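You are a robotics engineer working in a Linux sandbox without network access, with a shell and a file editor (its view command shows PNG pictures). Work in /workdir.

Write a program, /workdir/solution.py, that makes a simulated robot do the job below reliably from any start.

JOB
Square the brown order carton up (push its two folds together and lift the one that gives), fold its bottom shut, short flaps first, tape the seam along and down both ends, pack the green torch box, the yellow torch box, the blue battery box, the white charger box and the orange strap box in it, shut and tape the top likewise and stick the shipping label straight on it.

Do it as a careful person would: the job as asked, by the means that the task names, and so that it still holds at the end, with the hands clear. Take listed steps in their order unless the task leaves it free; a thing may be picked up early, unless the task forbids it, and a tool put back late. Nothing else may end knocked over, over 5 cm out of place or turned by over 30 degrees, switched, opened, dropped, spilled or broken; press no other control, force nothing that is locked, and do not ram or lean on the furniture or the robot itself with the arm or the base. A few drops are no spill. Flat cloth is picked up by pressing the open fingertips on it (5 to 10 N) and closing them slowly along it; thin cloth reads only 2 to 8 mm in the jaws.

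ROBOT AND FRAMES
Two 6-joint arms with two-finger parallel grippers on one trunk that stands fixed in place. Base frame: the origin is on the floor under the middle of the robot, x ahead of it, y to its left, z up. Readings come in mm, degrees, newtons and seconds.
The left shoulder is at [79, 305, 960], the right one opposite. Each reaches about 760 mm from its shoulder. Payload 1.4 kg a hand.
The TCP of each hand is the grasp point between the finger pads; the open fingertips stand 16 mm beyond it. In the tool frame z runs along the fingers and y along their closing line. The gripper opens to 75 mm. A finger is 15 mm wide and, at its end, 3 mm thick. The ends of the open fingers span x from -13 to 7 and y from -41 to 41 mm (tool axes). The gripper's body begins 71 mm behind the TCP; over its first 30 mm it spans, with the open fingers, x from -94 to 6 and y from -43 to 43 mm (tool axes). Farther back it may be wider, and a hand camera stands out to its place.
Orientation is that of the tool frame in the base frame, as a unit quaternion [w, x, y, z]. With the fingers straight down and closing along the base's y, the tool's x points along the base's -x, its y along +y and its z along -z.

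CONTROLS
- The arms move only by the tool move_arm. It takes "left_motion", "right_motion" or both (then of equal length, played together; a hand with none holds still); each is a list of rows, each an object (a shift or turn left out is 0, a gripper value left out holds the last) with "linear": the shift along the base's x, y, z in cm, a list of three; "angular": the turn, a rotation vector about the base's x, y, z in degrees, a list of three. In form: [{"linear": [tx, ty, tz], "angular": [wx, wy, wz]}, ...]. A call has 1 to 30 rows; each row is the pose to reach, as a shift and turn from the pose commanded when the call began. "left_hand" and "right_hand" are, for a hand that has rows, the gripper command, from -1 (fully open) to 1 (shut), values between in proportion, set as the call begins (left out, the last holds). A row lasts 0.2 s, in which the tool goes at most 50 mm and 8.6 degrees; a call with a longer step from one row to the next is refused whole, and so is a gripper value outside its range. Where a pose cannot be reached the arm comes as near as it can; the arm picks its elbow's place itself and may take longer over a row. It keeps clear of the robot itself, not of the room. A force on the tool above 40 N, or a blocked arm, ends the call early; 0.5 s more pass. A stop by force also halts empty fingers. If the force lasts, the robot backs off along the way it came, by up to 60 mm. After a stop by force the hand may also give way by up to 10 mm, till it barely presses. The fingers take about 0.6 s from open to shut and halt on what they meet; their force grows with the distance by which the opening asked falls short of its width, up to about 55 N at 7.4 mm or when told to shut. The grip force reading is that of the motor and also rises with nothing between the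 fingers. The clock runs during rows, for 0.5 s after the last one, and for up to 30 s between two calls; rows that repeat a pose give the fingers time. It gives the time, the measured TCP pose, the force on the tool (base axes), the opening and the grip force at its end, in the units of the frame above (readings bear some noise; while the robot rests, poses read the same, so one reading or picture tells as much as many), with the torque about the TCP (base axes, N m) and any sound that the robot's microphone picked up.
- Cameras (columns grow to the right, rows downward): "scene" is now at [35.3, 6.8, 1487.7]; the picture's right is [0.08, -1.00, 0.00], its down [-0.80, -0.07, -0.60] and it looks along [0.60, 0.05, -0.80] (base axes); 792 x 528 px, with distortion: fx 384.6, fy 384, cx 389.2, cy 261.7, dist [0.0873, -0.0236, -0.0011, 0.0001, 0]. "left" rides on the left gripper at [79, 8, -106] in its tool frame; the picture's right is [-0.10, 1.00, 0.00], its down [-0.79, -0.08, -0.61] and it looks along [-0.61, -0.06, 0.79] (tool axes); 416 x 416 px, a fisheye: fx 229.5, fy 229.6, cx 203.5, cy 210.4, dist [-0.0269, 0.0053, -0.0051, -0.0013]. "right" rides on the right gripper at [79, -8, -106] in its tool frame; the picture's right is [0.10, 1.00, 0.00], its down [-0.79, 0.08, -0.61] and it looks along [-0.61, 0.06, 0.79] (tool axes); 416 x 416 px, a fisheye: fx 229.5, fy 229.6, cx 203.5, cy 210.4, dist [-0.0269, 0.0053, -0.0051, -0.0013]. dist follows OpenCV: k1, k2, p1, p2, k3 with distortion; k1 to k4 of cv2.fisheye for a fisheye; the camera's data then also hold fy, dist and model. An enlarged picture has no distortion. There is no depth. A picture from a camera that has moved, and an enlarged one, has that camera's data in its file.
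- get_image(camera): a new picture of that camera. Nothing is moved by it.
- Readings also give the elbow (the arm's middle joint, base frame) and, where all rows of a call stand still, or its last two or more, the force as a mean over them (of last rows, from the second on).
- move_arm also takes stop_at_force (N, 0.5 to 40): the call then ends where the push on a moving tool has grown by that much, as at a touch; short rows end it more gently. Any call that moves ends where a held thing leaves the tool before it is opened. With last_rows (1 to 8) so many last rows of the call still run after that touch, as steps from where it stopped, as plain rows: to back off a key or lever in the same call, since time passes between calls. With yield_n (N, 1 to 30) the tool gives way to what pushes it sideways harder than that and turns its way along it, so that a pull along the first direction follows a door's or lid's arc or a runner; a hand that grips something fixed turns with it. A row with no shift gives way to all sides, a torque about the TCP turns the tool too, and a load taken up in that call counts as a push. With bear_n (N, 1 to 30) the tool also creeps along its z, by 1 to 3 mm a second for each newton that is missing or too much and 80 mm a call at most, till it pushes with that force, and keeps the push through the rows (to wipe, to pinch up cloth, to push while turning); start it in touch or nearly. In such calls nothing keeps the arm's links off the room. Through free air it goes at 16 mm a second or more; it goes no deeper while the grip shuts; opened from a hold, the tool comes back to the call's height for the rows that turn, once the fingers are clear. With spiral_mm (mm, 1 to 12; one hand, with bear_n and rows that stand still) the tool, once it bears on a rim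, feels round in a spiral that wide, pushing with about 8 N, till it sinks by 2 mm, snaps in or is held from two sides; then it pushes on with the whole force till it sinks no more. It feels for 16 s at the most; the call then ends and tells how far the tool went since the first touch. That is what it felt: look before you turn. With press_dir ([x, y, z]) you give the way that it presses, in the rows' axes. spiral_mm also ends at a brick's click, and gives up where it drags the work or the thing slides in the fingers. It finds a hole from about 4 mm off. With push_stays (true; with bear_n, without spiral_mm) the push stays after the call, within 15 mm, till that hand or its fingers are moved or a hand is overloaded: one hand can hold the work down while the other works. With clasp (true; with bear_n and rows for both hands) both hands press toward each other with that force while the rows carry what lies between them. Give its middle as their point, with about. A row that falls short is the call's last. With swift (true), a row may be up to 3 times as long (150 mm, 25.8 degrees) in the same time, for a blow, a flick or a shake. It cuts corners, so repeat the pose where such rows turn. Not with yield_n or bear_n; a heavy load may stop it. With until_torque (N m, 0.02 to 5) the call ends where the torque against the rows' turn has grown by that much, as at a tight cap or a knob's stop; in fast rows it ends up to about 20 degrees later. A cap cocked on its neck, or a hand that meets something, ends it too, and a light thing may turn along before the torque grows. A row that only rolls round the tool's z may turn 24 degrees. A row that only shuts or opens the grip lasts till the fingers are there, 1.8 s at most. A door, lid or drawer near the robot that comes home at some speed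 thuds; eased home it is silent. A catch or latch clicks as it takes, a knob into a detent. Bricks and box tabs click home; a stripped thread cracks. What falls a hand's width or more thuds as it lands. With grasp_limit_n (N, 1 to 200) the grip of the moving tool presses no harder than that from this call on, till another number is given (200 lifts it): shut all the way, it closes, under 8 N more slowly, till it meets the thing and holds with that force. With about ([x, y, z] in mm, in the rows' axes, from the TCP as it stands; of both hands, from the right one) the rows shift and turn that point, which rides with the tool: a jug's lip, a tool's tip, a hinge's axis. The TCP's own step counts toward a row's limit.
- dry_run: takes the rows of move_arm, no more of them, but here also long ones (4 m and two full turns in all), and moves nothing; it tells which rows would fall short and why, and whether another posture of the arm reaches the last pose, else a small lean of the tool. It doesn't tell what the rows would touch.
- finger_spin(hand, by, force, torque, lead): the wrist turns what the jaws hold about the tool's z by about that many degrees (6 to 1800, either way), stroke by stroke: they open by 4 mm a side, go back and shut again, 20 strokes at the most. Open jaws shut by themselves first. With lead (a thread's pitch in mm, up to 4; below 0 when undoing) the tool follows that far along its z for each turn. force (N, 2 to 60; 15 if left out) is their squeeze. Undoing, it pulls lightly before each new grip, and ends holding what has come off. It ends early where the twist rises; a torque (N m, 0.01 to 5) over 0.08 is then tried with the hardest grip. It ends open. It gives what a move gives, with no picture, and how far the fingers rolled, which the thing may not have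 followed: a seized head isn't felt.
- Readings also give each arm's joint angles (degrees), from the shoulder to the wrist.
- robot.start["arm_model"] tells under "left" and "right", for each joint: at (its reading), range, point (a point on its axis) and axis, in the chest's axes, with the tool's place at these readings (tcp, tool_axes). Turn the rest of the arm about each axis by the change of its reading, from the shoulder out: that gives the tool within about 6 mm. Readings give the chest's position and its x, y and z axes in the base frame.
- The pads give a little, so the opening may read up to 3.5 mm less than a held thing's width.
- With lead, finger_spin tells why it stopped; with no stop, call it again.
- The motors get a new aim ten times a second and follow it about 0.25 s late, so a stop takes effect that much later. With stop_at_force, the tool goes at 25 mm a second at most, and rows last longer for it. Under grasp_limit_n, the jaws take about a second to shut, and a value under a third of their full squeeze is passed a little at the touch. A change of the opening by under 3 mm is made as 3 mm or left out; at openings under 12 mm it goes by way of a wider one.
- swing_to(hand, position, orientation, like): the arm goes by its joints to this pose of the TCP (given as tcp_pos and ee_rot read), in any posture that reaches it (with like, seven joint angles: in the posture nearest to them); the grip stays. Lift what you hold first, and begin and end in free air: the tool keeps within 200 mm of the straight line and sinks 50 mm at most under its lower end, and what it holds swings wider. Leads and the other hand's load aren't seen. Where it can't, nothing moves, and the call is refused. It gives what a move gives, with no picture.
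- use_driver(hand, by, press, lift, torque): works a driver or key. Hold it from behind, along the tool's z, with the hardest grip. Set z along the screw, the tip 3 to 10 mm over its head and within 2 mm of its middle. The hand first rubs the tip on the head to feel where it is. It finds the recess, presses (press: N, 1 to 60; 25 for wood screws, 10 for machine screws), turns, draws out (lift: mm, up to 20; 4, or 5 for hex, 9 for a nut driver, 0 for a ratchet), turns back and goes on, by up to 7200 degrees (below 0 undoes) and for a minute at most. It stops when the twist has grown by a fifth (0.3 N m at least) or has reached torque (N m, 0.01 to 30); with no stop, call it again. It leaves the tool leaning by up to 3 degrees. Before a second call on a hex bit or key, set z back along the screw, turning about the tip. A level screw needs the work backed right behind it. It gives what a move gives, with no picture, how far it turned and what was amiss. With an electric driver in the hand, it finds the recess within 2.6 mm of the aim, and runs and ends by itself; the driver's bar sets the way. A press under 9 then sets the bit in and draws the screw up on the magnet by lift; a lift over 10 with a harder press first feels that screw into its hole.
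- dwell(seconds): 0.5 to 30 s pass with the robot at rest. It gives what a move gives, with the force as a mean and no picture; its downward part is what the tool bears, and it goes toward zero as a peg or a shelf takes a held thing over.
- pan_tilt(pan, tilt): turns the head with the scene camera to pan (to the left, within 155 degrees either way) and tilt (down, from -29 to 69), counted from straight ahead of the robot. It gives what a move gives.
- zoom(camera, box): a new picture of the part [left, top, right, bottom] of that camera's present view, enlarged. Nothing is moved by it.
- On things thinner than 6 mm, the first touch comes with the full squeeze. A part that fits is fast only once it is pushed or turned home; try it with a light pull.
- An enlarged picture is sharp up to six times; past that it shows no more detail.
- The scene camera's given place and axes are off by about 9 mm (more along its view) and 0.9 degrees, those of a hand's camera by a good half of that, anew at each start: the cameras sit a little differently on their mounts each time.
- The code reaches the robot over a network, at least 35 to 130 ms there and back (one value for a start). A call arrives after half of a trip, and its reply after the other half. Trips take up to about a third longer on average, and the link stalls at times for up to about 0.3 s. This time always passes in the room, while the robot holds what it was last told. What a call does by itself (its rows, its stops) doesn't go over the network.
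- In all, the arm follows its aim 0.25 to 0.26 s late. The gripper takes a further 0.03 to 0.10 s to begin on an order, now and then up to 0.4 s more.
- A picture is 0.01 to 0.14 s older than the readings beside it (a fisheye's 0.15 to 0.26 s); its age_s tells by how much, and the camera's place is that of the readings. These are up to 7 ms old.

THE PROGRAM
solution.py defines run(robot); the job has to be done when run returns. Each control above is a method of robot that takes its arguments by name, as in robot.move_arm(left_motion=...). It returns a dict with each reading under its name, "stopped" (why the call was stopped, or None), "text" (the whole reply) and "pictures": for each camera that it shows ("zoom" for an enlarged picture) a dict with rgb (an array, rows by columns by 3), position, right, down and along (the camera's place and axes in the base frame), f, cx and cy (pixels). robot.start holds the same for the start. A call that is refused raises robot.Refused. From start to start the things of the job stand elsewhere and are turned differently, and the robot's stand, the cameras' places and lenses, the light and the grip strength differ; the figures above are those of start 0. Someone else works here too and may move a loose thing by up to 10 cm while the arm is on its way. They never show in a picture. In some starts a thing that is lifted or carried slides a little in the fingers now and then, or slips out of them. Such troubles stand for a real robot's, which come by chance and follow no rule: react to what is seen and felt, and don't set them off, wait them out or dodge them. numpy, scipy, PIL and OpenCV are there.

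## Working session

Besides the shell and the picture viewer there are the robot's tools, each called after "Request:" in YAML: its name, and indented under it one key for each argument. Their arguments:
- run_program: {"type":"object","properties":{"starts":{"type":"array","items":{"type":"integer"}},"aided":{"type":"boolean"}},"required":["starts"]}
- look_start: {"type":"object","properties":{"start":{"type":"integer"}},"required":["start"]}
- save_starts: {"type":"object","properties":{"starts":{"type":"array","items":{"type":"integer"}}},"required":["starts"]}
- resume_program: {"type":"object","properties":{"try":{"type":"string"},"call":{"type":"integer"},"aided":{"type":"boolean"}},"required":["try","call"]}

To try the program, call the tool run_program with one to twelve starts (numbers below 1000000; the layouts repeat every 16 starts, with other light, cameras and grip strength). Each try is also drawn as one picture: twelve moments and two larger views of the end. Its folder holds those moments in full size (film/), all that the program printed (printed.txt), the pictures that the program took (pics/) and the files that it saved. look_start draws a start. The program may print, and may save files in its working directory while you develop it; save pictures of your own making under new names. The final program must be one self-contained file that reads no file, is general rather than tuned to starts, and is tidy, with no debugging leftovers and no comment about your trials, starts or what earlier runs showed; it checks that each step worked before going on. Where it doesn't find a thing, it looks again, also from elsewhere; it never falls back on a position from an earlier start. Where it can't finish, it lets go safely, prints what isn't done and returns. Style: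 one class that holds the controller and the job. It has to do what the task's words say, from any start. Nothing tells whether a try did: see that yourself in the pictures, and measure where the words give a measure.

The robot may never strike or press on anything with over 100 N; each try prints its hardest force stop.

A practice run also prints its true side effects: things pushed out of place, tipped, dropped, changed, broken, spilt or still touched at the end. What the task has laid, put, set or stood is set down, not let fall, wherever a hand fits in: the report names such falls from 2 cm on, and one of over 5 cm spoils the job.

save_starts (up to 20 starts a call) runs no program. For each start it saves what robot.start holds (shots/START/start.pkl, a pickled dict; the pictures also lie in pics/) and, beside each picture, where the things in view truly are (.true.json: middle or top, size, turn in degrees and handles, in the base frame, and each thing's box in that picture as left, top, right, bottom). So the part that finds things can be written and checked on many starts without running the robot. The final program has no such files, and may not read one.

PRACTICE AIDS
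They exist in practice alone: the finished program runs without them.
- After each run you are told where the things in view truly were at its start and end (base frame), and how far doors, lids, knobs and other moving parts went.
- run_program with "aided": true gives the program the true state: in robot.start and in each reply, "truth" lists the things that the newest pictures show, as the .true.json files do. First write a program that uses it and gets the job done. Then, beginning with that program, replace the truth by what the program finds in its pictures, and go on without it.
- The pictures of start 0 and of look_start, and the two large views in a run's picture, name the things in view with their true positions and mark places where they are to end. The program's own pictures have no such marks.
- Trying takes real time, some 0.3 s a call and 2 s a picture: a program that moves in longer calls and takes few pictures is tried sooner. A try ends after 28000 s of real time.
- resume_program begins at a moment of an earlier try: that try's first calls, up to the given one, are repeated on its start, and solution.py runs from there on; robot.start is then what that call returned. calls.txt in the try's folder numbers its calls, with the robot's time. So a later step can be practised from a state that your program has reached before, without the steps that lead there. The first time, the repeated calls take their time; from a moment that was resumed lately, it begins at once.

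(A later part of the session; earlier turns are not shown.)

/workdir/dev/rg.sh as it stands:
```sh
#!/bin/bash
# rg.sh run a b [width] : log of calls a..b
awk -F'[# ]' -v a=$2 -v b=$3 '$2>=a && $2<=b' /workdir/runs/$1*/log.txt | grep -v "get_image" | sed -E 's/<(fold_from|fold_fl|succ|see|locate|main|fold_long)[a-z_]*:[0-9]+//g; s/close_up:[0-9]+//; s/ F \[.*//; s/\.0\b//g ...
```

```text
truly, at the start (base frame, mm): green torch box middle [569.0, 613.0, 776.0], turned 5.0 degrees; brown order carton inside top [474.0, 174.0, 833.0], turned -91.0 degrees; yellow torch box middle [576.0, 523.0, 776.0], turned 5.0 degrees; blue battery box middle [531.0, 439.0, 759.0], turned 5.0 degrees; white charger box middle [635.0, 448.0, 765.0], turned 5.0 degrees; orange strap box middle [589.0, 374.0, 760.0], turned 5.0 degrees; shipping label middle [563.0, -381.0, 823.0], turned -96.0 degrees; brown order carton back bottom flap middle [419.0, -4.0, 752.0], turned to 0.0 degrees (shut 90.0, open 0.0); brown order carton back wall middle [513.0, -6.0, 752.0], turned to 178.0 degrees (shut 90.0, open 0.0); brown order carton front bottom flap middle [423.0, 175.0, 742.0], turned to 0.0 degrees (shut 90.0, open 0.0); brown order carton left bottom flap middle [427.0, 210.0, 749.0], turned to 0.0 degrees (shut 90.0, open 0.0); red tape gun middle [512.0, -220.0, 777.0], turned -6.0 degrees; brown order carton left wall middle [517.0, 209.0, 749.0], turned to 2.0 degrees (shut 90.0, open 0.0); brown order carton back top flap middle [607.0, -8.0, 752.0], turned to 0.0 degrees (shut 90.0, open 0.0); packing tools board middle [506.0, -305.0, 744.0], turned -96.0 degrees; brown order carton front top flap middle [610.0, 172.0, 742.0], turned to 0.0 degrees (shut 90.0, open 0.0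)
truly, at the end (base frame, mm): brown order carton middle [545.0, 4.0, 790.0], turned -93.0 degrees; shipping label middle [409.0, 12.0, 840.0], turned -3.0 degrees
truly, parts that move: brown order carton back bottom flap turns from 90 (shut) to 0 (open) degrees: 0 at the start, -15.5 to 90.3 on the way, 90 at the end; brown order carton back wall turns from 90 (shut) to 0 (open) degrees: 178 at the start, 45 to 178 on the way, 91 at the end; brown order carton front bottom flap turns from 90 (shut) to 0 (open) degrees: 0 at the start, -14.3 to 90.3 on the way, 90 at the end; brown order carton left bottom flap turns from 90 (shut) to 0 (open) degrees: 0 at the start, 0 to 104.9 on the way, 89.7 at the end; brown order carton left wall turns from 90 (shut) to 0 (open) degrees: 2 at the start, 2 to 135 on the way, 89 at the end; brown order carton back top flap turns from 90 (shut) to 0 (open) degrees: 0 at the start, -14.3 to 90.3 on the way, 89.9 at the end; brown order carton front top flap turns from 90 (shut) to 0 (open) degrees: 0 at the start, -14.9 to 90.3 on the way, 90.3 at the end; brown order carton right bottom flap turns from 90 (shut) to 0 (open) degrees: -0 at the start, -0 to 107.1 on the way, 89.7 at the end
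The carton is packed, taped and labelled.
#611 END step 18 t=1240 cpu=75

start 188: the program ran to its end; ended at 1237 s after 615 calls; force stops 1, the hardest at 40 N; side effects: none; picture: runs/162_start188/film.png
truly, at the start (base frame, mm): brown order carton middle [413.0, 77.0, 742.0], turned -101.0 degrees; green torch box middle [554.0, 423.0, 776.0], turned -79.0 degrees; brown order carton inside top [372.0, 85.0, 833.0], turned -101.0 degrees; yellow torch box middle [466.0, 405.0, 776.0], turned -79.0 degrees; blue battery box middle [377.0, 440.0, 759.0], turned -79.0 degrees; white charger box middle [398.0, 338.0, 765.0], turned -79.0 degrees; orange strap box middle [319.0, 375.0, 760.0], turned -79.0 degrees; shipping label middle [529.0, -464.0, 823.0], turned -92.0 degrees; red tape gun middle [468.0, -307.0, 777.0], turned -2.0 degrees; packing tools board middle [466.0, -392.0, 744.0], turned -92.0 degrees; label feeder middle [555.0, -465.0, 785.0], turned -92.0 degrees; brown order carton right wall middle [372.0, -135.0, 745.0], turned to 2.0 degrees (shut 90.0, open 0.0); brown order carton right bottom flap middle [284.0, -117.0, 745.0], turned to -0.0 degrees (shut 90.0, open 0.0); brown order carton back wall middle [378.0, -100.0, 752.0], turned to 178.0 degrees (shut 90.0, open 0.0); brown order carton back bottom flap middle [286.0, -82.0, 752.0], turned to 0.0 degrees (shut 90.0, open 0.0); order board middle [436.0, 399.0, 744.0], turned -79.0 degrees
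truly, at the end (base frame, mm): brown order carton middle [554.0, 11.0, 790.0], turned -88.0 degrees; shipping label middle [422.0, 6.0, 840.0], turned 0.0 degrees
truly, parts that move: brown order carton right wall turns from 90 (shut) to 0 (open) degrees: 2 at the start, 2 to 135 on the way, 88 at the end; brown order carton right bottom flap turns from 90 (shut) to 0 (open) degrees: -0 at the start, -0 to 107.9 on the way, 89.7 at the end; brown order carton back wall turns from 90 (shut) to 0 (open) degrees: 178 at the start, 45 to 178 on the way, 92 at the end; brown order carton back bottom flap turns from 90 (shut) to 0 (open) degrees: 0 at the start, -15.1 to 90.3 on the way, 90 at the end; brown order carton back top flap turns from 90 (shut) to 0 (open) degrees: 0 at the start, -12.7 to 90.3 on the way, 90.3 at the end; brown order carton left wall turns from 90 (shut) to 0 (open) degrees: 2 at the start, 2 to 135 on the way, 88 at the end; brown order carton left top flap turns from 90 (shut) to 0 (open) degrees: 0 at the start, 0 to 101.9 on the way, 90 at the end; brown order carton left bottom flap turns from 90 (shut) to 0 (open) degrees: 0 at the start, 0 to 105.4 on the way, 89.7 at the end
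#399 ! fold_from_open:1483<fold_flaps:1516 ['stopped in row 25 (left hand): the held thing left the tool; the commanded pose is now the measured one']
#569 ! rub_label:2135<succeeds:2179 ['stopped in row 8 (right hand): the force on the tool passed its limit at 40 N (the readings are from after the stop); the commanded pose is now the measured one']
#571 Trouble ('stopped in row 8 (right hand): the force on the tool passed its limit at 40 N (the readings are from after the stop); the commanded pose is now the measured one') rub_label:2135
Trouble in trying to rub the label down: stopped in row 8 (right hand): the force on the tool passed its limit at 40 N (the readings are from after the stop); the commanded pose is now the measured one
The carton is packed, taped and labelled.
#613 END step 18 t=1234 cpu=69

start 189: the program ran to its end; ended at 1605 s after 760 calls; force stops 4, the hardest at 40 N; side effects: none; picture: runs/162_start189/film.png
truly, at the start (base frame, mm): green torch box middle [682.0, 429.0, 776.0], turned -109.0 degrees; brown order carton inside top [452.0, 130.0, 833.0], turned -95.0 degrees; yellow torch box middle [597.0, 459.0, 776.0], turned -109.0 degrees; blue battery box middle [539.0, 534.0, 759.0], turned -109.0 degrees; white charger box middle [505.0, 436.0, 765.0], turned -109.0 degrees; orange strap box middle [456.0, 508.0, 760.0], turned -109.0 degrees; shipping label middle [628.0, -420.0, 823.0], turned -91.0 degrees; brown order carton back bottom flap middle [386.0, -45.0, 752.0], turned to 0.0 degrees (shut 90.0, open 0.0); brown order carton right bottom flap middle [387.0, -80.0, 745.0], turned to -0.0 degrees (shut 90.0, open 0.0); brown order carton front bottom flap middle [401.0, 134.0, 742.0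], turned to 0.0 degrees (shut 90.0, open 0.0); brown order carton left bottom flap middle [407.0, 169.0, 749.0], turned to 0.0 degrees (shut 90.0, open 0.0); brown order carton back wall middle [480.0, -52.0, 752.0], turned to 178.0 degrees (shut 90.0, open 0.0); brown order carton left wall middle [497.0, 162.0, 749.0], turned to 2.0 degrees (shut 90.0, open 0.0); brown order carton back top flap middle [573.0, -60.0, 752.0], turned to 0.0 degrees (shut 90.0, open 0.0); brown order carton front top flap middle [588.0, 119.0, 742.0], turned to 0.0 degrees (shut 90.0, open 0.0); brown order carton left top flap middle [587.0, 155.0, 749.0], turned to 0.0 degrees (shut 90.0, open 0.0)
truly, at the end (base frame, mm): brown order carton middle [544.0, 33.0, 790.0], turned -90.0 degrees; shipping label middle [412.0, 32.0, 840.0], turned 0.0 degrees
truly, parts that move: brown order carton back bottom flap turns from 90 (shut) to 0 (open) degrees: 0 at the start, -14.8 to 90.3 on the way, 90 at the end; brown order carton right bottom flap turns from 90 (shut) to 0 (open) degrees: -0 at the start, -0 to 119.6 on the way, 89.7 at the end; brown order carton front bottom flap turns from 90 (shut) to 0 (open) degrees: 0 at the start, -9.8 to 90.3 on the way, 90 at the end; brown order carton left bottom flap turns from 90 (shut) to 0 (open) degrees: 0 at the start, 0 to 100.9 on the way, 89.7 at the end; brown order carton back wall turns from 90 (shut) to 0 (open) degrees: 178 at the start, 47.3 to 178 on the way, 90 at the end; brown order carton left wall turns from 90 (shut) to 0 (open) degrees: 2 at the start, 2 to 132.7 on the way, 90 at the end; brown order carton back top flap turns from 90 (shut) to 0 (open) degrees: 0 at the start, -10.2 to 90.3 on the way, 90.3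 at the end; brown order carton front top flap turns from 90 (shut) to 0 (open) degrees: 0 at the start, -13.9 to 90.3 on the way, 89.4 at the end
#149 ! fold_from_open:1483<fold_flaps:1516 ['stopped in row 25 (left hand): the held thing left the tool; the commanded pose is now the measured one']
#204 ! roll:1619<_roll:2304 ['stopped in row 10 (right hand): the arm was blocked; the commanded pose is now the measured one']
#361 moved? blue True
#421 ! take_box:1929<pack_box:2009 ['stopped in row 6 (left hand): the held thing left the tool; the commanded pose is now the measured one']
#646 ! rub_label:2135<succeeds:2179 ['stopped in row 8 (right hand): the force on the tool passed its limit at 40 N (the readings are from after the stop); the commanded pose is now the measured one']
#648 Trouble ('stopped in row 8 (right hand): the force on the tool passed its limit at 40 N (the readings are from after the stop); the commanded pose is now the measured one') rub_label:2135
Trouble in trying to rub the label down: stopped in row 8 (right hand): the force on the tool passed its limit at 40 N (the readings are from after the stop); the commanded pose is now the measured one
#679 ! rub_label:2135<succeeds:2179 ['stopped in row 8 (right hand): the force on the tool passed its limit at 40 N (the readings are from after the stop); the commanded pose is now the measured one']
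#681 Trouble ('stopped in row 8 (right hand): the force on the tool passed its limit at 40 N (the readings are from after the stop); the commanded pose is now the measured one') rub_label:2135
Trouble in trying to rub the label down: stopped in row 8 (right hand): the force on the tool passed its limit at 40 N (the readings are from after the stop); the commanded pose is now the measured one
#712 ! rub_label:2135<succeeds:2179 ['stopped in row 7 (right hand): the force on the tool passed its limit at 40 N (the readings are from after the stop); the commanded pose is now the measured one']
#714 Trouble ('stopped in row 7 (right hand): the force on the tool passed its limit at 40 N (the readings are from after the stop); the commanded pose is now the measured one') rub_label:2135
Trouble in trying to rub the label down: stopped in row 7 (right hand): the force on the tool passed its limit at 40 N (the readings are from after the stop); the commanded pose is now the measured one
The carton is packed, taped and labelled.
#758 END step 18 t=1601 cpu=88

start 190: the program ran to its end; ended at 1216 s after 605 calls; force stops 0; side effects: none; picture: runs/162_start190/film.png
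truly, at the start (base frame, mm): brown order carton middle [380.0, 104.0, 742.0], turned -89.0 degrees; green torch box middle [580.0, 355.0, 776.0], turned -90.0 degrees; brown order carton inside top [337.0, 103.0, 834.0], turned -89.0 degrees; yellow torch box middle [490.0, 355.0, 776.0], turned -90.0 degrees; blue battery box middle [410.0, 408.0, 759.0], turned -90.0 degrees; white charger box middle [409.0, 304.0, 765.0], turned -90.0 degrees; orange strap box middle [340.0, 357.0, 760.0], turned -90.0 degrees; shipping label middle [549.0, -468.0, 823.0], turned -81.0 degrees; brown order carton back bottom flap middle [287.0, -77.0, 752.0], turned to 0.1 degrees (shut 90.0, open 0.0); brown order carton back wall middle [381.0, -76.0, 752.0], turned to 178.0 degrees (shut 90.0, open 0.0); brown order carton front bottom flap middle [286.0, 103.0, 742.0], turned to -0.0 degrees (shut 90.0, open 0.0); brown order carton left bottom flap middle [289.0, 138.0, 749.0], turned to 0.1 degrees (shut 90.0, open 0.0); brown order carton left wall middle [379.0, 139.0, 749.0], turned to 2.0 degrees (shut 90.0, open 0.0); brown order carton back top flap middle [475.0, -75.0, 752.0], turned to 0.1 degrees (shut 90.0, open 0.0); brown order carton front top flap middle [473.0, 104.0, 742.0], turned to -0.0 degrees (shut 90.0, open 0.0); brown order carton left top flap middle [469.0, 139.0, 749.0], turned to 0.1 degrees (shut 90.0, open 0.0)
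truly, at the end (base frame, mm): brown order carton middle [556.0, 20.0, 790.0], turned -77.0 degrees; shipping label middle [422.0, -9.0, 840.0], turned 14.0 degrees
truly, parts that move: brown order carton back bottom flap turns from 90 (shut) to 0 (open) degrees: 0.1 at the start, -14.7 to 90.3 on the way, 90 at the end; brown order carton back wall turns from 90 (shut) to 0 (open) degrees: 178 at the start, 45 to 178 on the way, 88.9 at the end; brown order carton front bottom flap turns from 90 (shut) to 0 (open) degrees: -0 at the start, -12.8 to 90.3 on the way, 90 at the end; brown order carton left bottom flap turns from 90 (shut) to 0 (open) degrees: 0.1 at the start, 0.1 to 103.6 on the way, 89.7 at the end; brown order carton left wall turns from 90 (shut) to 0 (open) degrees: 2 at the start, 2 to 135 on the way, 91.1 at the end; brown order carton back top flap turns from 90 (shut) to 0 (open) degrees: 0.1 at the start, -13.1 to 90.3 on the way, 90.3 at the end; brown order carton front top flap turns from 90 (shut) to 0 (open) degrees: -0 at the start, -14.1 to 90.3 on the way, 89.8 at the end; brown order carton left top flap turns from 90 (shut) to 0 (open) degrees: 0.1 at the start, 0.1 to 99.8 on the way, 90 at the end
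#343 moved? white True
The carton is packed, taped and labelled.
#603 END step 18 t=1213 cpu=76

start 191: the program ran to its end; ended at 1342 s after 668 calls; force stops 0; side effects: none; picture: runs/162_start191/film.png
truly, at the start (base frame, mm): brown order carton middle [336.0, 176.0, 742.0], turned -98.0 degrees; green torch box middle [603.0, 442.0, 776.0], turned -92.0 degrees; brown order carton inside top [295.0, 182.0, 833.0], turned -98.0 degrees; yellow torch box middle [513.0, 445.0, 776.0], turned -92.0 degrees; blue battery box middle [435.0, 500.0, 759.0], turned -92.0 degrees; white charger box middle [431.0, 396.0, 765.0], turned -92.0 degrees; orange strap box middle [363.0, 450.0, 760.0], turned -92.0 degrees; shipping label middle [493.0, -369.0, 823.0], turned -87.0 degrees; brown order carton back wall middle [312.0, -2.0, 752.0], turned to 178.0 degrees (shut 90.0, open 0.0); brown order carton back bottom flap middle [219.0, 11.0, 752.0], turned to 0.0 degrees (shut 90.0, open 0.0); brown order carton back top flap middle [405.0, -15.0, 752.0], turned to 0.0 degrees (shut 90.0, open 0.0); brown order carton front bottom flap middle [243.0, 189.0, 742.0], turned to 0.0 degrees (shut 90.0, open 0.0); brown order carton left wall middle [341.0, 211.0, 749.0], turned to 2.0 degrees (shut 90.0, open 0.0); brown order carton left bottom flap middle [252.0, 224.0, 749.0], turned to 0.0 degrees (shut 90.0, open 0.0); brown order carton front top flap middle [429.0, 164.0, 742.0], turned to 0.0 degrees (shut 90.0, open 0.0); red tape gun middle [419.0, -217.0, 777.0], turned 3.0 degrees
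truly, at the end (base frame, mm): brown order carton middle [546.0, 17.0, 790.0], turned -86.0 degrees; shipping label middle [414.0, 6.0, 840.0], turned 4.0 degrees
truly, parts that move: brown order carton back wall turns from 90 (shut) to 0 (open) degrees: 178 at the start, 45 to 178 on the way, 90.5 at the end; brown order carton back bottom flap turns from 90 (shut) to 0 (open) degrees: 0 at the start, -14.5 to 90.3 on the way, 90 at the end; brown order carton back top flap turns from 90 (shut) to 0 (open) degrees: 0 at the start, -12.6 to 90.3 on the way, 90.2 at the end; brown order carton front bottom flap turns from 90 (shut) to 0 (open) degrees: 0 at the start, -13.1 to 90.3 on the way, 90 at the end; brown order carton left wall turns from 90 (shut) to 0 (open) degrees: 2 at the start, 2 to 135 on the way, 89.5 at the end; brown order carton left bottom flap turns from 90 (shut) to 0 (open) degrees: 0 at the start, -8.7 to 102.4 on the way, 89.7 at the end; brown order carton front top flap turns from 90 (shut) to 0 (open) degrees: 0 at the start, -13.9 to 90.3 on the way, 90.2 at the end; brown order carton left top flap turns from 90 (shut) to 0 (open) degrees: 0 at the start, 0 to 102.7 on the way, 90 at the end
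#143 Trouble ('the short flaps do not go down') fold_short_flaps:1474<fold_from_open:1479<fold_flaps:1516
Trouble in trying to fold the bottom shut: the short flaps do not go down
#298 ! grip:746<set_in:1974 ['the left forearm leant on something, up to 5 N']
#389 ! descend:753<set_in:1971 ['the left forearm leant on something, up to 6 N']
#390 ! descend:750<set_in:1971 ['the left forearm leant on something, up to 6 N']
#395 ! descend:753<set_in:1971 ['the left forearm leant on something, up to 7 N']
#396 ! descend:750<set_in:1971 ['the left forearm leant on something, up to 5 N']
#399 Trouble ('something is in the way in the carton') set_in:1978<pack_box:2020
Trouble in trying to pack the white box: something is in the way in the carton
#426 ! descend:753<set_in:1971 ['the left forearm leant on something, up to 4 N']
#427 ! descend:750<set_in:1971 ['the left forearm leant on something, up to 4 N']
The carton is packed, taped and labelled.
#666 END step 18 t=1339 cpu=78

start 178: the program ran to its end; ended at 1246 s after 610 calls; force stops 0; side effects: none; picture: runs/162_start178/film.png
truly, at the start (base frame, mm): green torch box middle [382.0, 493.0, 776.0], turned 100.0 degrees; brown order carton inside top [408.0, 226.0, 833.0], turned -80.0 degrees; yellow torch box middle [471.0, 509.0, 776.0], turned 100.0 degrees; blue battery box middle [559.0, 472.0, 759.0], turned 100.0 degrees; white charger box middle [540.0, 575.0, 765.0], turned 100.0 degrees; orange strap box middle [618.0, 536.0, 760.0], turned 100.0 degrees; shipping label middle [568.0, -322.0, 823.0], turned -95.0 degrees; brown order carton back bottom flap middle [388.0, 40.0, 752.0], turned to 0.0 degrees (shut 90.0, open 0.0); brown order carton back wall middle [480.0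, 56.0, 752.0], turned to 178.0 degrees (shut 90.0, open 0.0); brown order carton front bottom flap middle [357.0, 217.0, 742.0], turned to 0.0 degrees (shut 90.0, open 0.0); brown order carton left bottom flap middle [355.0, 252.0, 749.0], turned to 0.0 degrees (shut 90.0, open 0.0); red tape gun middle [515.0, -161.0, 777.0], turned -5.0 degrees; brown order carton back top flap middle [573.0, 72.0, 752.0], turned to 0.0 degrees (shut 90.0, open 0.0); brown order carton left wall middle [443.0, 268.0, 749.0], turned to 2.0 degrees (shut 90.0, open 0.0); packing tools board middle [509.0, -247.0, 744.0], turned -95.0 degrees; order board middle [500.0, 515.0, 744.0], turned 100.0 degrees
truly, at the end (base frame, mm): brown order carton middle [539.0, 65.0, 790.0], turned -88.0 degrees; shipping label middle [407.0, 56.0, 840.0], turned 4.0 degrees
truly, parts that move: brown order carton back bottom flap turns from 90 (shut) to 0 (open) degrees: 0 at the start, -14.4 to 90.3 on the way, 90 at the end; brown order carton back wall turns from 90 (shut) to 0 (open) degrees: 178 at the start, 45 to 178 on the way, 89.7 at the end; brown order carton front bottom flap turns from 90 (shut) to 0 (open) degrees: 0 at the start, -12.5 to 90.3 on the way, 90 at the end; brown order carton left bottom flap turns from 90 (shut) to 0 (open) degrees: 0 at the start, 0 to 105.8 on the way, 89.7 at the end; brown order carton back top flap turns from 90 (shut) to 0 (open) degrees: 0 at the start, -11.3 to 90.3 on the way, 90.3 at the end; brown order carton left wall turns from 90 (shut) to 0 (open) degrees: 2 at the start, 2 to 135 on the way, 90.3 at the end; brown order carton front top flap turns from 90 (shut) to 0 (open) degrees: 0 at the start, -14.7 to 90.3 on the way,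 89.9 at the end; brown order carton left top flap turns from 90 (shut) to 0 (open) degrees: 0 at the start, 0 to 98.7 on the way, 90 at the end
#137 ! push:1373<fold_long_flap:1384 ['stopped in row 9 (left hand): the held thing left the tool; the commanded pose is now the measured one']
The carton is packed, taped and labelled.
#608 END step 18 t=1243 cpu=76
```

```bash
cd /workdir; n=$(grep 'STEP 6' runs/162_start180/log.txt | head -1 | sed 's/#\([0-9]*\).*/\1/'); bash dev/rg.sh 162_start180 $n $((n+24)) 150; sed -n '1,24p;100,200p' src/d_carton.py
```

```text
#217 travel:839<park:851 r p 117.3 -567.1 1048.7 lag -1.4 0.3 0.2
#217 STEP 6 tip it over t=417
#218 travel:839<reach_for:1151 l p 463.1 195. 891.6 lag -3.2 0.8 -1.5
#219 travel:839<reach_for:1151 r p 465. -202.7 879.1 lag -0.6 1.6 -2. 
#220 zoom 366 -4 879 -89 90 kbf 90.1 fbf 90.3 lbf 90 ltf 0 lw 90.2 rbf 90 rtf -0 
#220 see_carton 461. -2.4 1.2 90 err 3. -0.4 -0.8 0.3 90.2
#221 carry_carton:1284<turn_carton:1316 l p 461.5 164.8 879.3 lag -7.4 -26.2 9.5
#221 carry_carton:1284<turn_carton:1316 r p 465.9 -168.9 866.1 lag -6.2 24.6 6.9
#223 carry_carton:1285<turn_carton:1316 l p 379.2 165. 849.5 lag 7.1 -18. -11.3
#223 carry_carton:1285<turn_carton:1316 r p 385.4 -170.3 843.8 lag 0.3 23.5 -6.4
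#224 carry_carton:1286<turn_carton:1316 l p 381.6 167.3 837.3 lag 3.8 -7.2 -5.6
#224 carry_carton:1286<turn_carton:1316 r p 384.6 -171.2 835.2 lag 0.6 11.2 -4.5
#225 carry_carton:1287<turn_carton:1316 l p 383.7 197.8 838.9 lag 1.5 0.7 2.8
#225 carry_carton:1287<turn_carton:1316 r p 384.2 -197.3 837.8 lag 1. -1.2 2.7
#226 zoom 287 -8 879 -86 90 ktf 6.6 lbf 89.9 ltf 0 lw 90.2 rbf 89.9 rtf -0 
#226 see_carton 424.9 -0.2 3.9 90 err 45.9 2.3 -45.5 0.3 90.2
#226 STEP 7 stand it upright t=441
#227 travel:839<reach_for:1151 l p 400.9 197.2 861.1 lag -1.7 -0.3 -1. 
#228 travel:839<reach_for:1151 r p 426.6 -199.4 846.1 lag -0.5 0.4 0.9
#229 zoom 287 -8 879 -86 90 kbf 90 lbf 89.9 ltf 0 lw 90.2 rbf 89.9 rtf -0 
#229 see_carton 424.7 -0.2 3.9 90 err 45.7 2.3 -45.5 0.2 90.2
#230 carry_carton:1284<turn_carton:1316 l p 403.2 165.7 850.1 lag -3.5 -24.3 11.9
#230 carry_carton:1284<turn_carton:1316 r p 423.3 -167.4 835.9 lag -7.1 22.2 6.2
#232 carry_carton:1285<turn_carton:1316 l p 381.5 235.1 817.8 lag 3.7 -18.3 -9.3
#232 carry_carton:1285<turn_carton:1316 r p 383.5 -99.3 824.3 lag 3.4 22.8 -14.9
#233 carry_carton:1286<turn_carton:1316 l p 381.3 237.1 806.9 lag 3.4 -7. -4.8
#233 carry_carton:1286<turn_carton:1316 r p 385.3 -100.2 814.1 lag 0.3 10.1 -11.6
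#234 carry_carton:1287<turn_carton:1316 l p 384.2 267.2 810.8 lag 0.7 1.4 1.3
#234 carry_carton:1287<turn_carton:1316 r p 383.6 -127. 810.5 lag 1.2 -1.5 1.7
#235 zoom 263 65 875 -89 89 ktf 4.3 lbf 89.9 ltf 1.6 lw 90.1 rbf 89.9 rtf -0.7 
#235 see_carton 358.2 67.4 2. 90 err 3.2 -0.1 -87. 0.6 90.1
#235 STEP 8 pack the green box t=464
#236 travel:839<park:851 l p 116.3 568.1 1049.4 lag -0.4 -1.2 -0.5
#237 travel:839<park:851 r p 116.4 -566.8 1048.9 lag -0.5 -0.1 -0. 
#238 zoom 263 65 875 -89 89 
#238 see_box green 756.8 442.7 776. err -1.2 -0.3 0. 0.3
#239 zoom 263 65 875 -89 89 
#239 see_box orange 538.4 342.7 760. err -0.6 -1.3 0. 0.4
#240 travel:839<slide_box:1882 l p 558.6 348.2 814.5 lag 0.8 1.9 -2. 
#241 slide_box:1883<make_way:1864 l p 558.4 349.2 783.5 lag -8.7 -0.9 -11.5
    # ------------------------------------------------------------ squaring the carton

    def lane(self):
        """The range of y between the two boards."""
        right, left = (np.vstack(corners(self.solids[name]))[:, 1] for name in ('tools board', 'order board'))
        return right.max(), left.min()

    def at_folds(self, base, shear, force, leans, lift=0.0, apart=0.0):
        """Both hands squeezing the folds of the lying carton. base is the middle of the wall it lies on."""
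        R = base[:3, :3]
        left_tip = apply(base, (0, LENGTH / 2 + 4 + apart, lift))
        fold = apply(base, vec(0, -LENGTH / 2 - 2 - apart, 4) + rot(X, -shear) @ (0, -WIDTH, 0))
        squeeze = force * unit(apply(base, (0, LENGTH / 2, 4)) - fold)
        ahead = np.interp(np.hypot(fold[0] - 60, fold[1] + 300) + 0.5 * (fold[2] - TABLE), (480, 610), (20, 44))
        tilts = min(20, 0.35 * (left_tip[0] - 278)), min(ahead, 0.35 * (fold[0] - 278))  # the cameras stay clear of the trunk
        left, right = (R @ rot(X, -lean) @ rot(Y, -tilt) @ DOWN for lean, tilt in zip(leans, tilts))
        overlap = np.interp(shear, (2, 8, 22, 45, 78, 90, 127), (3, 9, 9, 13, 19, 28, 26))
        planted = -Z * min(force, 2.5) * (lift == 0)
        return {'left': loaded('left', at_tip(left_tip, left, x=6), (planted - squeeze * (1, 1, 0.3), left_tip)),
                'right': loaded('right', pose(fold + right @ (-2, -5, overlap - 16), right), (squeeze + 0.6 * Z * (shear > 3), fold))}

    def base_frame(self):
        return level(*self.place) @ pose((0, WIDTH / 2 * np.cos(np.radians(self.shear)), 0))

            raise RuntimeError('the carton is not square')

    # ------------------------------------------------------------ moving the carton

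    def clasped(self, middle, yaw, pitch, force, apart=0.0):
        """Both hands pressing the outer face of an open finger on the carton's end walls."""
        W, pair = pose(middle, rot(Z, yaw) @ rot(Y, pitch)), {}
        for hand, side in SIDE.items():
            tip = vec(0, side * (LENGTH / 2 + 2 + apart), 0)
            R = frame(rot(Z, -25 * side) @ X, -Z)
            T = W @ at_tip(tip, R, x=1, y=-side * (FULL_OPENING / 2 + 3))
            T = shifted(T, self.droop[hand] * np.cos(np.radians(pitch - 25)) * Z)
            pair[hand] = loaded(hand, T, (0.6 * Z * (force > 0) - side * force * W[:3, 1], apply(W, tip)))
        return pair

    def gauge_droop(self):
        """Feel the top of the lying tube. Clasped off its middle, it would shear or swing round."""
        def on_top(height, apart=-28):
            return self.clasped(apply(self.body(), X * (WIDTH / 2 + CARD + 5 + height)), self.place[2], 25, 0, apart)

        self.reach_for(lambda: on_top(55), self.see_carton, grip=dict.fromkeys(HANDS, FULL_OPENING))
        felt = self.feel_down(on_top(3), step=8)
        self.droop = {hand: np.clip(self.droop[hand] + felt[hand][2] + 3, -35, 35) for hand in HANDS}
        self.go_both([on_top(35), on_top(35, 50), on_top(-30, 50)], step=18, rest=0)

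    def balance_point(self):
        return apply(self.body(), Z * 15 * ((self.lower == SHUT) - (self.upper == SHUT)))

    def clasp_way(self, goal, turn, pitch, heavy=False):
        """Arguments of clasped along the way that takes the carton to goal, turning it forward by a right angle or not at all."""
        start, yaw, force = self.balance_point(), self.place[2], 10 if heavy else 6
        ahead = ((np.vstack(corners(self.solids['carton'])) - start) @ rot(Z, yaw)[:, 0]).max()
        lift = 28 if turn else 0 if heavy else 12

        def stage(share, rise, *squeeze):
            gone, angle = min(1, 2 * share), 90 * turn * share
            height = (rot(Y, -angle) @ vec(ahead, 0, start[2] - TABLE))[2]
            return (vec(*(start[:2] + gone * (goal[:2] - start[:2])), TABLE + height + rise), yaw + gone * (goal[2] - yaw), pitch + angle, *squeeze)

        return ([stage(0, 15, 0, 28), stage(0, 0, 0, 8), stage(0, 0, force)] + [stage(share, lift, force) for share in np.linspace(0, 1, 7)]
                + [stage(1, -3, force), stage(1, -5, 2.5), stage(1, -2, 0, 6), stage(1, 10, 0, 28)])

    def best_clasp(self, goals, turn, heavy=False):
        """The roomiest way to one of the goals: its room, the goal and the hands' pitch."""
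        obstacles, options = self.obstacles('carton'), []
        for goal, pitch in itertools.product(goals, (15, 20, 25, 30, 35) if turn else (30, 45, 60, 75, 90)):
            pairs = [self.clasped(*stage) for stage in self.clasp_way(goal, turn, pitch, heavy)]
            room = min(self.room(hand, np.array([pair[hand] for pair in pairs]), obstacles, FULL_OPENING).min() for hand in HANDS)
            options.append((min(room, 35) - 0.05 * abs(pitch - (25 if turn else 55)), goal, pitch))
        return max(options, key=lambda option: option[0])

    def carry_carton(self, goals, turn=False, heavy=False):
        plan = {}

        def approach():
            room, plan['goal'], plan['pitch'] = self.best_clasp(goals, turn, heavy)
            if room < -4:
                raise RuntimeError('the hands have no room to take the carton')
            return self.clasped(*self.clasp_way(plan['goal'], turn, plan['pitch'], heavy)[0])

        self.reach_for(approach, self.see_carton, grip=dict.fromkeys(HANDS, FULL_OPENING))
        pairs = [self.clasped(*stage) for stage in self.clasp_way(plan['goal'], turn, plan['pitch'], heavy)]
        self.go_both(pairs[1:3], step=9, rest=2)
        self.go_both(pairs[3:-3], step=12, turn=5, rest=1)
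        self.go_both(pairs[-3:-2], step=3, rest=3)
        self.go_both(pairs[-2:], step=9, grip=dict.fromkeys(HANDS, FULL_OPENING))
        if turn:
            if not self.lying:
                self.upper, self.lower = self.lower, self.upper
            self.lying = not self.lying
        self.set_carton(plan['goal'], shear=90.0)
        self.see_carton()

    def slide_carton(self, goal, slack=12):
        """Bring the carton to a place, unless it is there already."""
        for _ in range(3):
            if np.linalg.norm((self.place - goal) * (1, 1, 3)) < slack:
                return
            self.carry_carton([goal], heavy=bool(self.packed))
            slack = max(slack, 25)

    def turn_carton(self, lying, prefer_y=0.0):
        """Tip the carton forward, away from the robot, by a right angle, so that it lies or stands."""
        if self.lying == lying:
            self.see_carton()
            return
        if self.lower == self.upper:
            self.square_up()
            self.gauge_droop()
        right, left = self.lane()
        middle = (right + left) / 2
        goals = [(x, y, 0) for x in (385, 400) for y in {np.clip(prefer_y, right + 150, left - 150), middle}]
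        if self.best_clasp(goals, True)[0] < 10:
            self.slide_carton((420, middle, 0))
        self.carry_carton(goals, turn=True)
```

```bash
cd /workdir; wc -l src/*.py; cat src/d_carton.py
```

```text
   613 src/a_base.py
   239 src/b_motion.py
   270 src/c_sight.py
   195 src/d_carton.py
   208 src/d_flaps.py
   291 src/e_tape.py
   215 src/f_pack.py
   112 src/g_label.py
    54 src/z_end.py
  2197 total
    # ------------------------------------------------------------ squaring the carton

    def lane(self):
        """The range of y between the two boards."""
        right, left = (np.vstack(corners(self.solids[name]))[:, 1] for name in ('tools board', 'order board'))
        return right.max(), left.min()

    def at_folds(self, base, shear, force, leans, lift=0.0, apart=0.0):
        """Both hands squeezing the folds of the lying carton. base is the middle of the wall it lies on."""
        R = base[:3, :3]
        left_tip = apply(base, (0, LENGTH / 2 + 4 + apart, lift))
        fold = apply(base, vec(0, -LENGTH / 2 - 2 - apart, 4) + rot(X, -shear) @ (0, -WIDTH, 0))
        squeeze = force * unit(apply(base, (0, LENGTH / 2, 4)) - fold)
        ahead = np.interp(np.hypot(fold[0] - 60, fold[1] + 300) + 0.5 * (fold[2] - TABLE), (480, 610), (20, 44))
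        tilts = min(20, 0.35 * (left_tip[0] - 278)), min(ahead, 0.35 * (fold[0] - 278))  # the cameras stay clear of the trunk
        left, right = (R @ rot(X, -lean) @ rot(Y, -tilt) @ DOWN for lean, tilt in zip(leans, tilts))
        overlap = np.interp(shear, (2, 8, 22, 45, 78, 90, 127), (3, 9, 9, 13, 19, 28, 26))
        planted = -Z * min(force, 2.5) * (lift == 0)
        return {'left': loaded('left', at_tip(left_tip, left, x=6), (planted - squeeze * (1, 1, 0.3), left_tip)),
                'right': loaded('right', pose(fold + right @ (-2, -5, overlap - 16), right), (squeeze + 0.6 * Z * (shear > 3), fold))}

    def base_frame(self):
        return level(*self.place) @ pose((0, WIDTH / 2 * np.cos(np.radians(self.shear)), 0))

    def reach_for(self, goals, see, grip):
        """Travel to the poses that goals() gives, and look again there, until the carton is where they expect it."""
        for _ in range(4):
            before = self.place
            self.travel(**goals(), grip=grip)
            see()
            if np.linalg.norm((self.place - before) * (1, 1, 2.5)) < 15:
                return
        raise RuntimeError('the carton does not stay put')

    def pop(self):
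        """Push the folds of the flat carton together, lifting the right one, until it gives.

        It gives most readily with the left fold pushed low down and the right one high up, so both hands lean to the left,
        for which the carton is first taken a little away from the boxes.
        Returns the heights at which the hands felt the table, and the carton's base frame.
        """
        def start(height):
            pair = self.at_folds(self.base_frame(), 2, 0, (6, -4), apart=12)
            return {hand: shifted(pair[hand], Z * height) for hand in HANDS}

        def squeeze(base, *stages, rest=2):
            pairs = [self.at_folds(base, *stage) for stage in stages]
            self.go_both([{hand: shifted(pair[hand], felt[hand]) for hand in HANDS} for pair in pairs], step=8, rest=rest)
            return np.linalg.norm(apply(self.tool('left'), (0, 0, 16)) - apply(self.tool('right'), (0, 0, 10)))

        self.reach_for(lambda: start(70), self.see_carton, grip={'left': 0, 'right': 0})
        base, above, leans = self.base_frame(), start(70), (26, 10)
        aside = shifted(base, -40 * Y)
        soft, firm = (self.at_folds(aside, 22, force, leans)['right'] for force in (0, 15))
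        force = min(21, 15 * LONGEST_LAG / np.linalg.norm((firm - soft)[:3, 3]))
        felt = self.feel_down(start(0))
        felt['right'][2] -= 2
        flat = squeeze(base, (2, 0, (6, -4), 2, 12), (2, 3, (8, -6), 2), (2, 8, (8, -6), 0.5))
        squeeze(base, (8, 8, (8, -8), 0.5), (22, 7, (8, 0), 0.5), rest=0)
        squeeze(aside, (22, 7, (16, 5), 0.5), (22, 7, leans, 0.5), (22, 8, leans))
        for rest in (8, 14) + (20,) * 14:
            squeeze(aside, (22, 10, leans), (22, force, leans), rest=rest)
            shorter = flat - squeeze(aside, (24, 9, leans), (42, 7, (26, 6)), rest=6)
            if shorter > 5:
                self.see_tube()
                if self.shear > 22:
                    return felt, aside
            if shorter > 20:
                break
        squeeze(base, (22, 5, (8, 0), 0.5), (3, 4, (8, -6), 0.5), (3, 0, (8, -6), 4, 10))
        self.go_both([above])
        raise RuntimeError('the carton did not open')

    def square_up(self):
        """Open the carton and fold it past square for a while, so that it springs back to square."""
        def held(base, shear, force, lift=12.0, apart=0.0):
            leans = np.interp(shear, (70, 100, 125), (26, 46, 60)), np.interp(shear, (42, 85, 125), (6, 24, 28))
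            pair = self.at_folds(base, shear, force, leans, lift, apart)
            return {hand: shifted(pair[hand], felt[hand]) for hand in HANDS}

        self.see_tube()
        if self.shear > 85:
            return
        if self.shear < 15:
            self.set_carton(shear=2.0)
            (felt, base), shear = self.pop(), 42.0
        else:
            felt, base, shear = dict.fromkeys(HANDS, 0 * Z), self.base_frame(), self.shear
            self.travel(**{hand: shifted(T, 30 * Z) for hand, T in held(base, shear, 0, apart=25).items()}, grip={'left': 0, 'right': 0})
            self.go_both([held(base, shear, 0, apart=15)], step=12)
        right, left = self.lane()
        goal = level(410, max(right + 145, left - 330), 0)
        self.go_both([held(blend(base, goal, share), shear + (78 - shear) * share, 6 - 1.5 * share) for share in np.linspace(0, 1, 5)]
                     + [held(goal, shear, 4) for shear in (90, 102, 115, 127)], step=10, rest=2)
        self.call('dwell', seconds=10)
        self.go_both([held(goal, shear, 0) for shear in (110, 95, 82)] + [held(goal, 78, 0, lift=70, apart=45)], step=15)
        self.set_carton((*goal[:2, 3], 0), shear=90.0)
        self.see_tube()
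        if self.shear < 85:
            raise RuntimeError('the carton is not square')

    # ------------------------------------------------------------ moving the carton

    def clasped(self, middle, yaw, pitch, force, apart=0.0):
        """Both hands pressing the outer face of an open finger on the carton's end walls."""
        W, pair = pose(middle, rot(Z, yaw) @ rot(Y, pitch)), {}
        for hand, side in SIDE.items():
            tip = vec(0, side * (LENGTH / 2 + 2 + apart), 0)
            R = frame(rot(Z, -25 * side) @ X, -Z)
            T = W @ at_tip(tip, R, x=1, y=-side * (FULL_OPENING / 2 + 3))
            T = shifted(T, self.droop[hand] * np.cos(np.radians(pitch - 25)) * Z)
            pair[hand] = loaded(hand, T, (0.6 * Z * (force > 0) - side * force * W[:3, 1], apply(W, tip)))
        return pair

    def gauge_droop(self):
        """Feel the top of the lying tube. Clasped off its middle, it would shear or swing round."""
        def on_top(height, apart=-28):
            return self.clasped(apply(self.body(), X * (WIDTH / 2 + CARD + 5 + height)), self.place[2], 25, 0, apart)

        self.reach_for(lambda: on_top(55), self.see_carton, grip=dict.fromkeys(HANDS, FULL_OPENING))
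        felt = self.feel_down(on_top(3), step=8)
        self.droop = {hand: np.clip(self.droop[hand] + felt[hand][2] + 3, -35, 35) for hand in HANDS}
        self.go_both([on_top(35), on_top(35, 50), on_top(-30, 50)], step=18, rest=0)

    def balance_point(self):
        return apply(self.body(), Z * 15 * ((self.lower == SHUT) - (self.upper == SHUT)))

    def clasp_way(self, goal, turn, pitch, heavy=False):
        """Arguments of clasped along the way that takes the carton to goal, turning it forward by a right angle or not at all."""
        start, yaw, force = self.balance_point(), self.place[2], 10 if heavy else 6
        ahead = ((np.vstack(corners(self.solids['carton'])) - start) @ rot(Z, yaw)[:, 0]).max()
        lift = 28 if turn else 0 if heavy else 12

        def stage(share, rise, *squeeze):
            gone, angle = min(1, 2 * share), 90 * turn * share
            height = (rot(Y, -angle) @ vec(ahead, 0, start[2] - TABLE))[2]
            return (vec(*(start[:2] + gone * (goal[:2] - start[:2])), TABLE + height + rise), yaw + gone * (goal[2] - yaw), pitch + angle, *squeeze)

        return ([stage(0, 15, 0, 28), stage(0, 0, 0, 8), stage(0, 0, force)] + [stage(share, lift, force) for share in np.linspace(0, 1, 7)]
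                + [stage(1, -3, force), stage(1, -5, 2.5), stage(1, -2, 0, 6), stage(1, 10, 0, 28)])

    def best_clasp(self, goals, turn, heavy=False):
        """The roomiest way to one of the goals: its room, the goal and the hands' pitch."""
        obstacles, options = self.obstacles('carton'), []
        for goal, pitch in itertools.product(goals, (15, 20, 25, 30, 35) if turn else (30, 45, 60, 75, 90)):
            pairs = [self.clasped(*stage) for stage in self.clasp_way(goal, turn, pitch, heavy)]
            room = min(self.room(hand, np.array([pair[hand] for pair in pairs]), obstacles, FULL_OPENING).min() for hand in HANDS)
            options.append((min(room, 35) - 0.05 * abs(pitch - (25 if turn else 55)), goal, pitch))
        return max(options, key=lambda option: option[0])

    def carry_carton(self, goals, turn=False, heavy=False):
        plan = {}

        def approach():
            room, plan['goal'], plan['pitch'] = self.best_clasp(goals, turn, heavy)
            if room < -4:
                raise RuntimeError('the hands have no room to take the carton')
            return self.clasped(*self.clasp_way(plan['goal'], turn, plan['pitch'], heavy)[0])

        self.reach_for(approach, self.see_carton, grip=dict.fromkeys(HANDS, FULL_OPENING))
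        pairs = [self.clasped(*stage) for stage in self.clasp_way(plan['goal'], turn, plan['pitch'], heavy)]
        self.go_both(pairs[1:3], step=9, rest=2)
        self.go_both(pairs[3:-3], step=12, turn=5, rest=1)
        self.go_both(pairs[-3:-2], step=3, rest=3)
        self.go_both(pairs[-2:], step=9, grip=dict.fromkeys(HANDS, FULL_OPENING))
        if turn:
            if not self.lying:
                self.upper, self.lower = self.lower, self.upper
            self.lying = not self.lying
        self.set_carton(plan['goal'], shear=90.0)
        self.see_carton()

    def slide_carton(self, goal, slack=12):
        """Bring the carton to a place, unless it is there already."""
        for _ in range(3):
            if np.linalg.norm((self.place - goal) * (1, 1, 3)) < slack:
                return
            self.carry_carton([goal], heavy=bool(self.packed))
            slack = max(slack, 25)

    def turn_carton(self, lying, prefer_y=0.0):
        """Tip the carton forward, away from the robot, by a right angle, so that it lies or stands."""
        if self.lying == lying:
            self.see_carton()
            return
        if self.lower == self.upper:
            self.square_up()
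            self.gauge_droop()
        right, left = self.lane()
        middle = (right + left) / 2
        goals = [(x, y, 0) for x in (385, 400) for y in {np.clip(prefer_y, right + 150, left - 150), middle}]
        if self.best_clasp(goals, True)[0] < 10:
            self.slide_carton((420, middle, 0))
        self.carry_carton(goals, turn=True)
```

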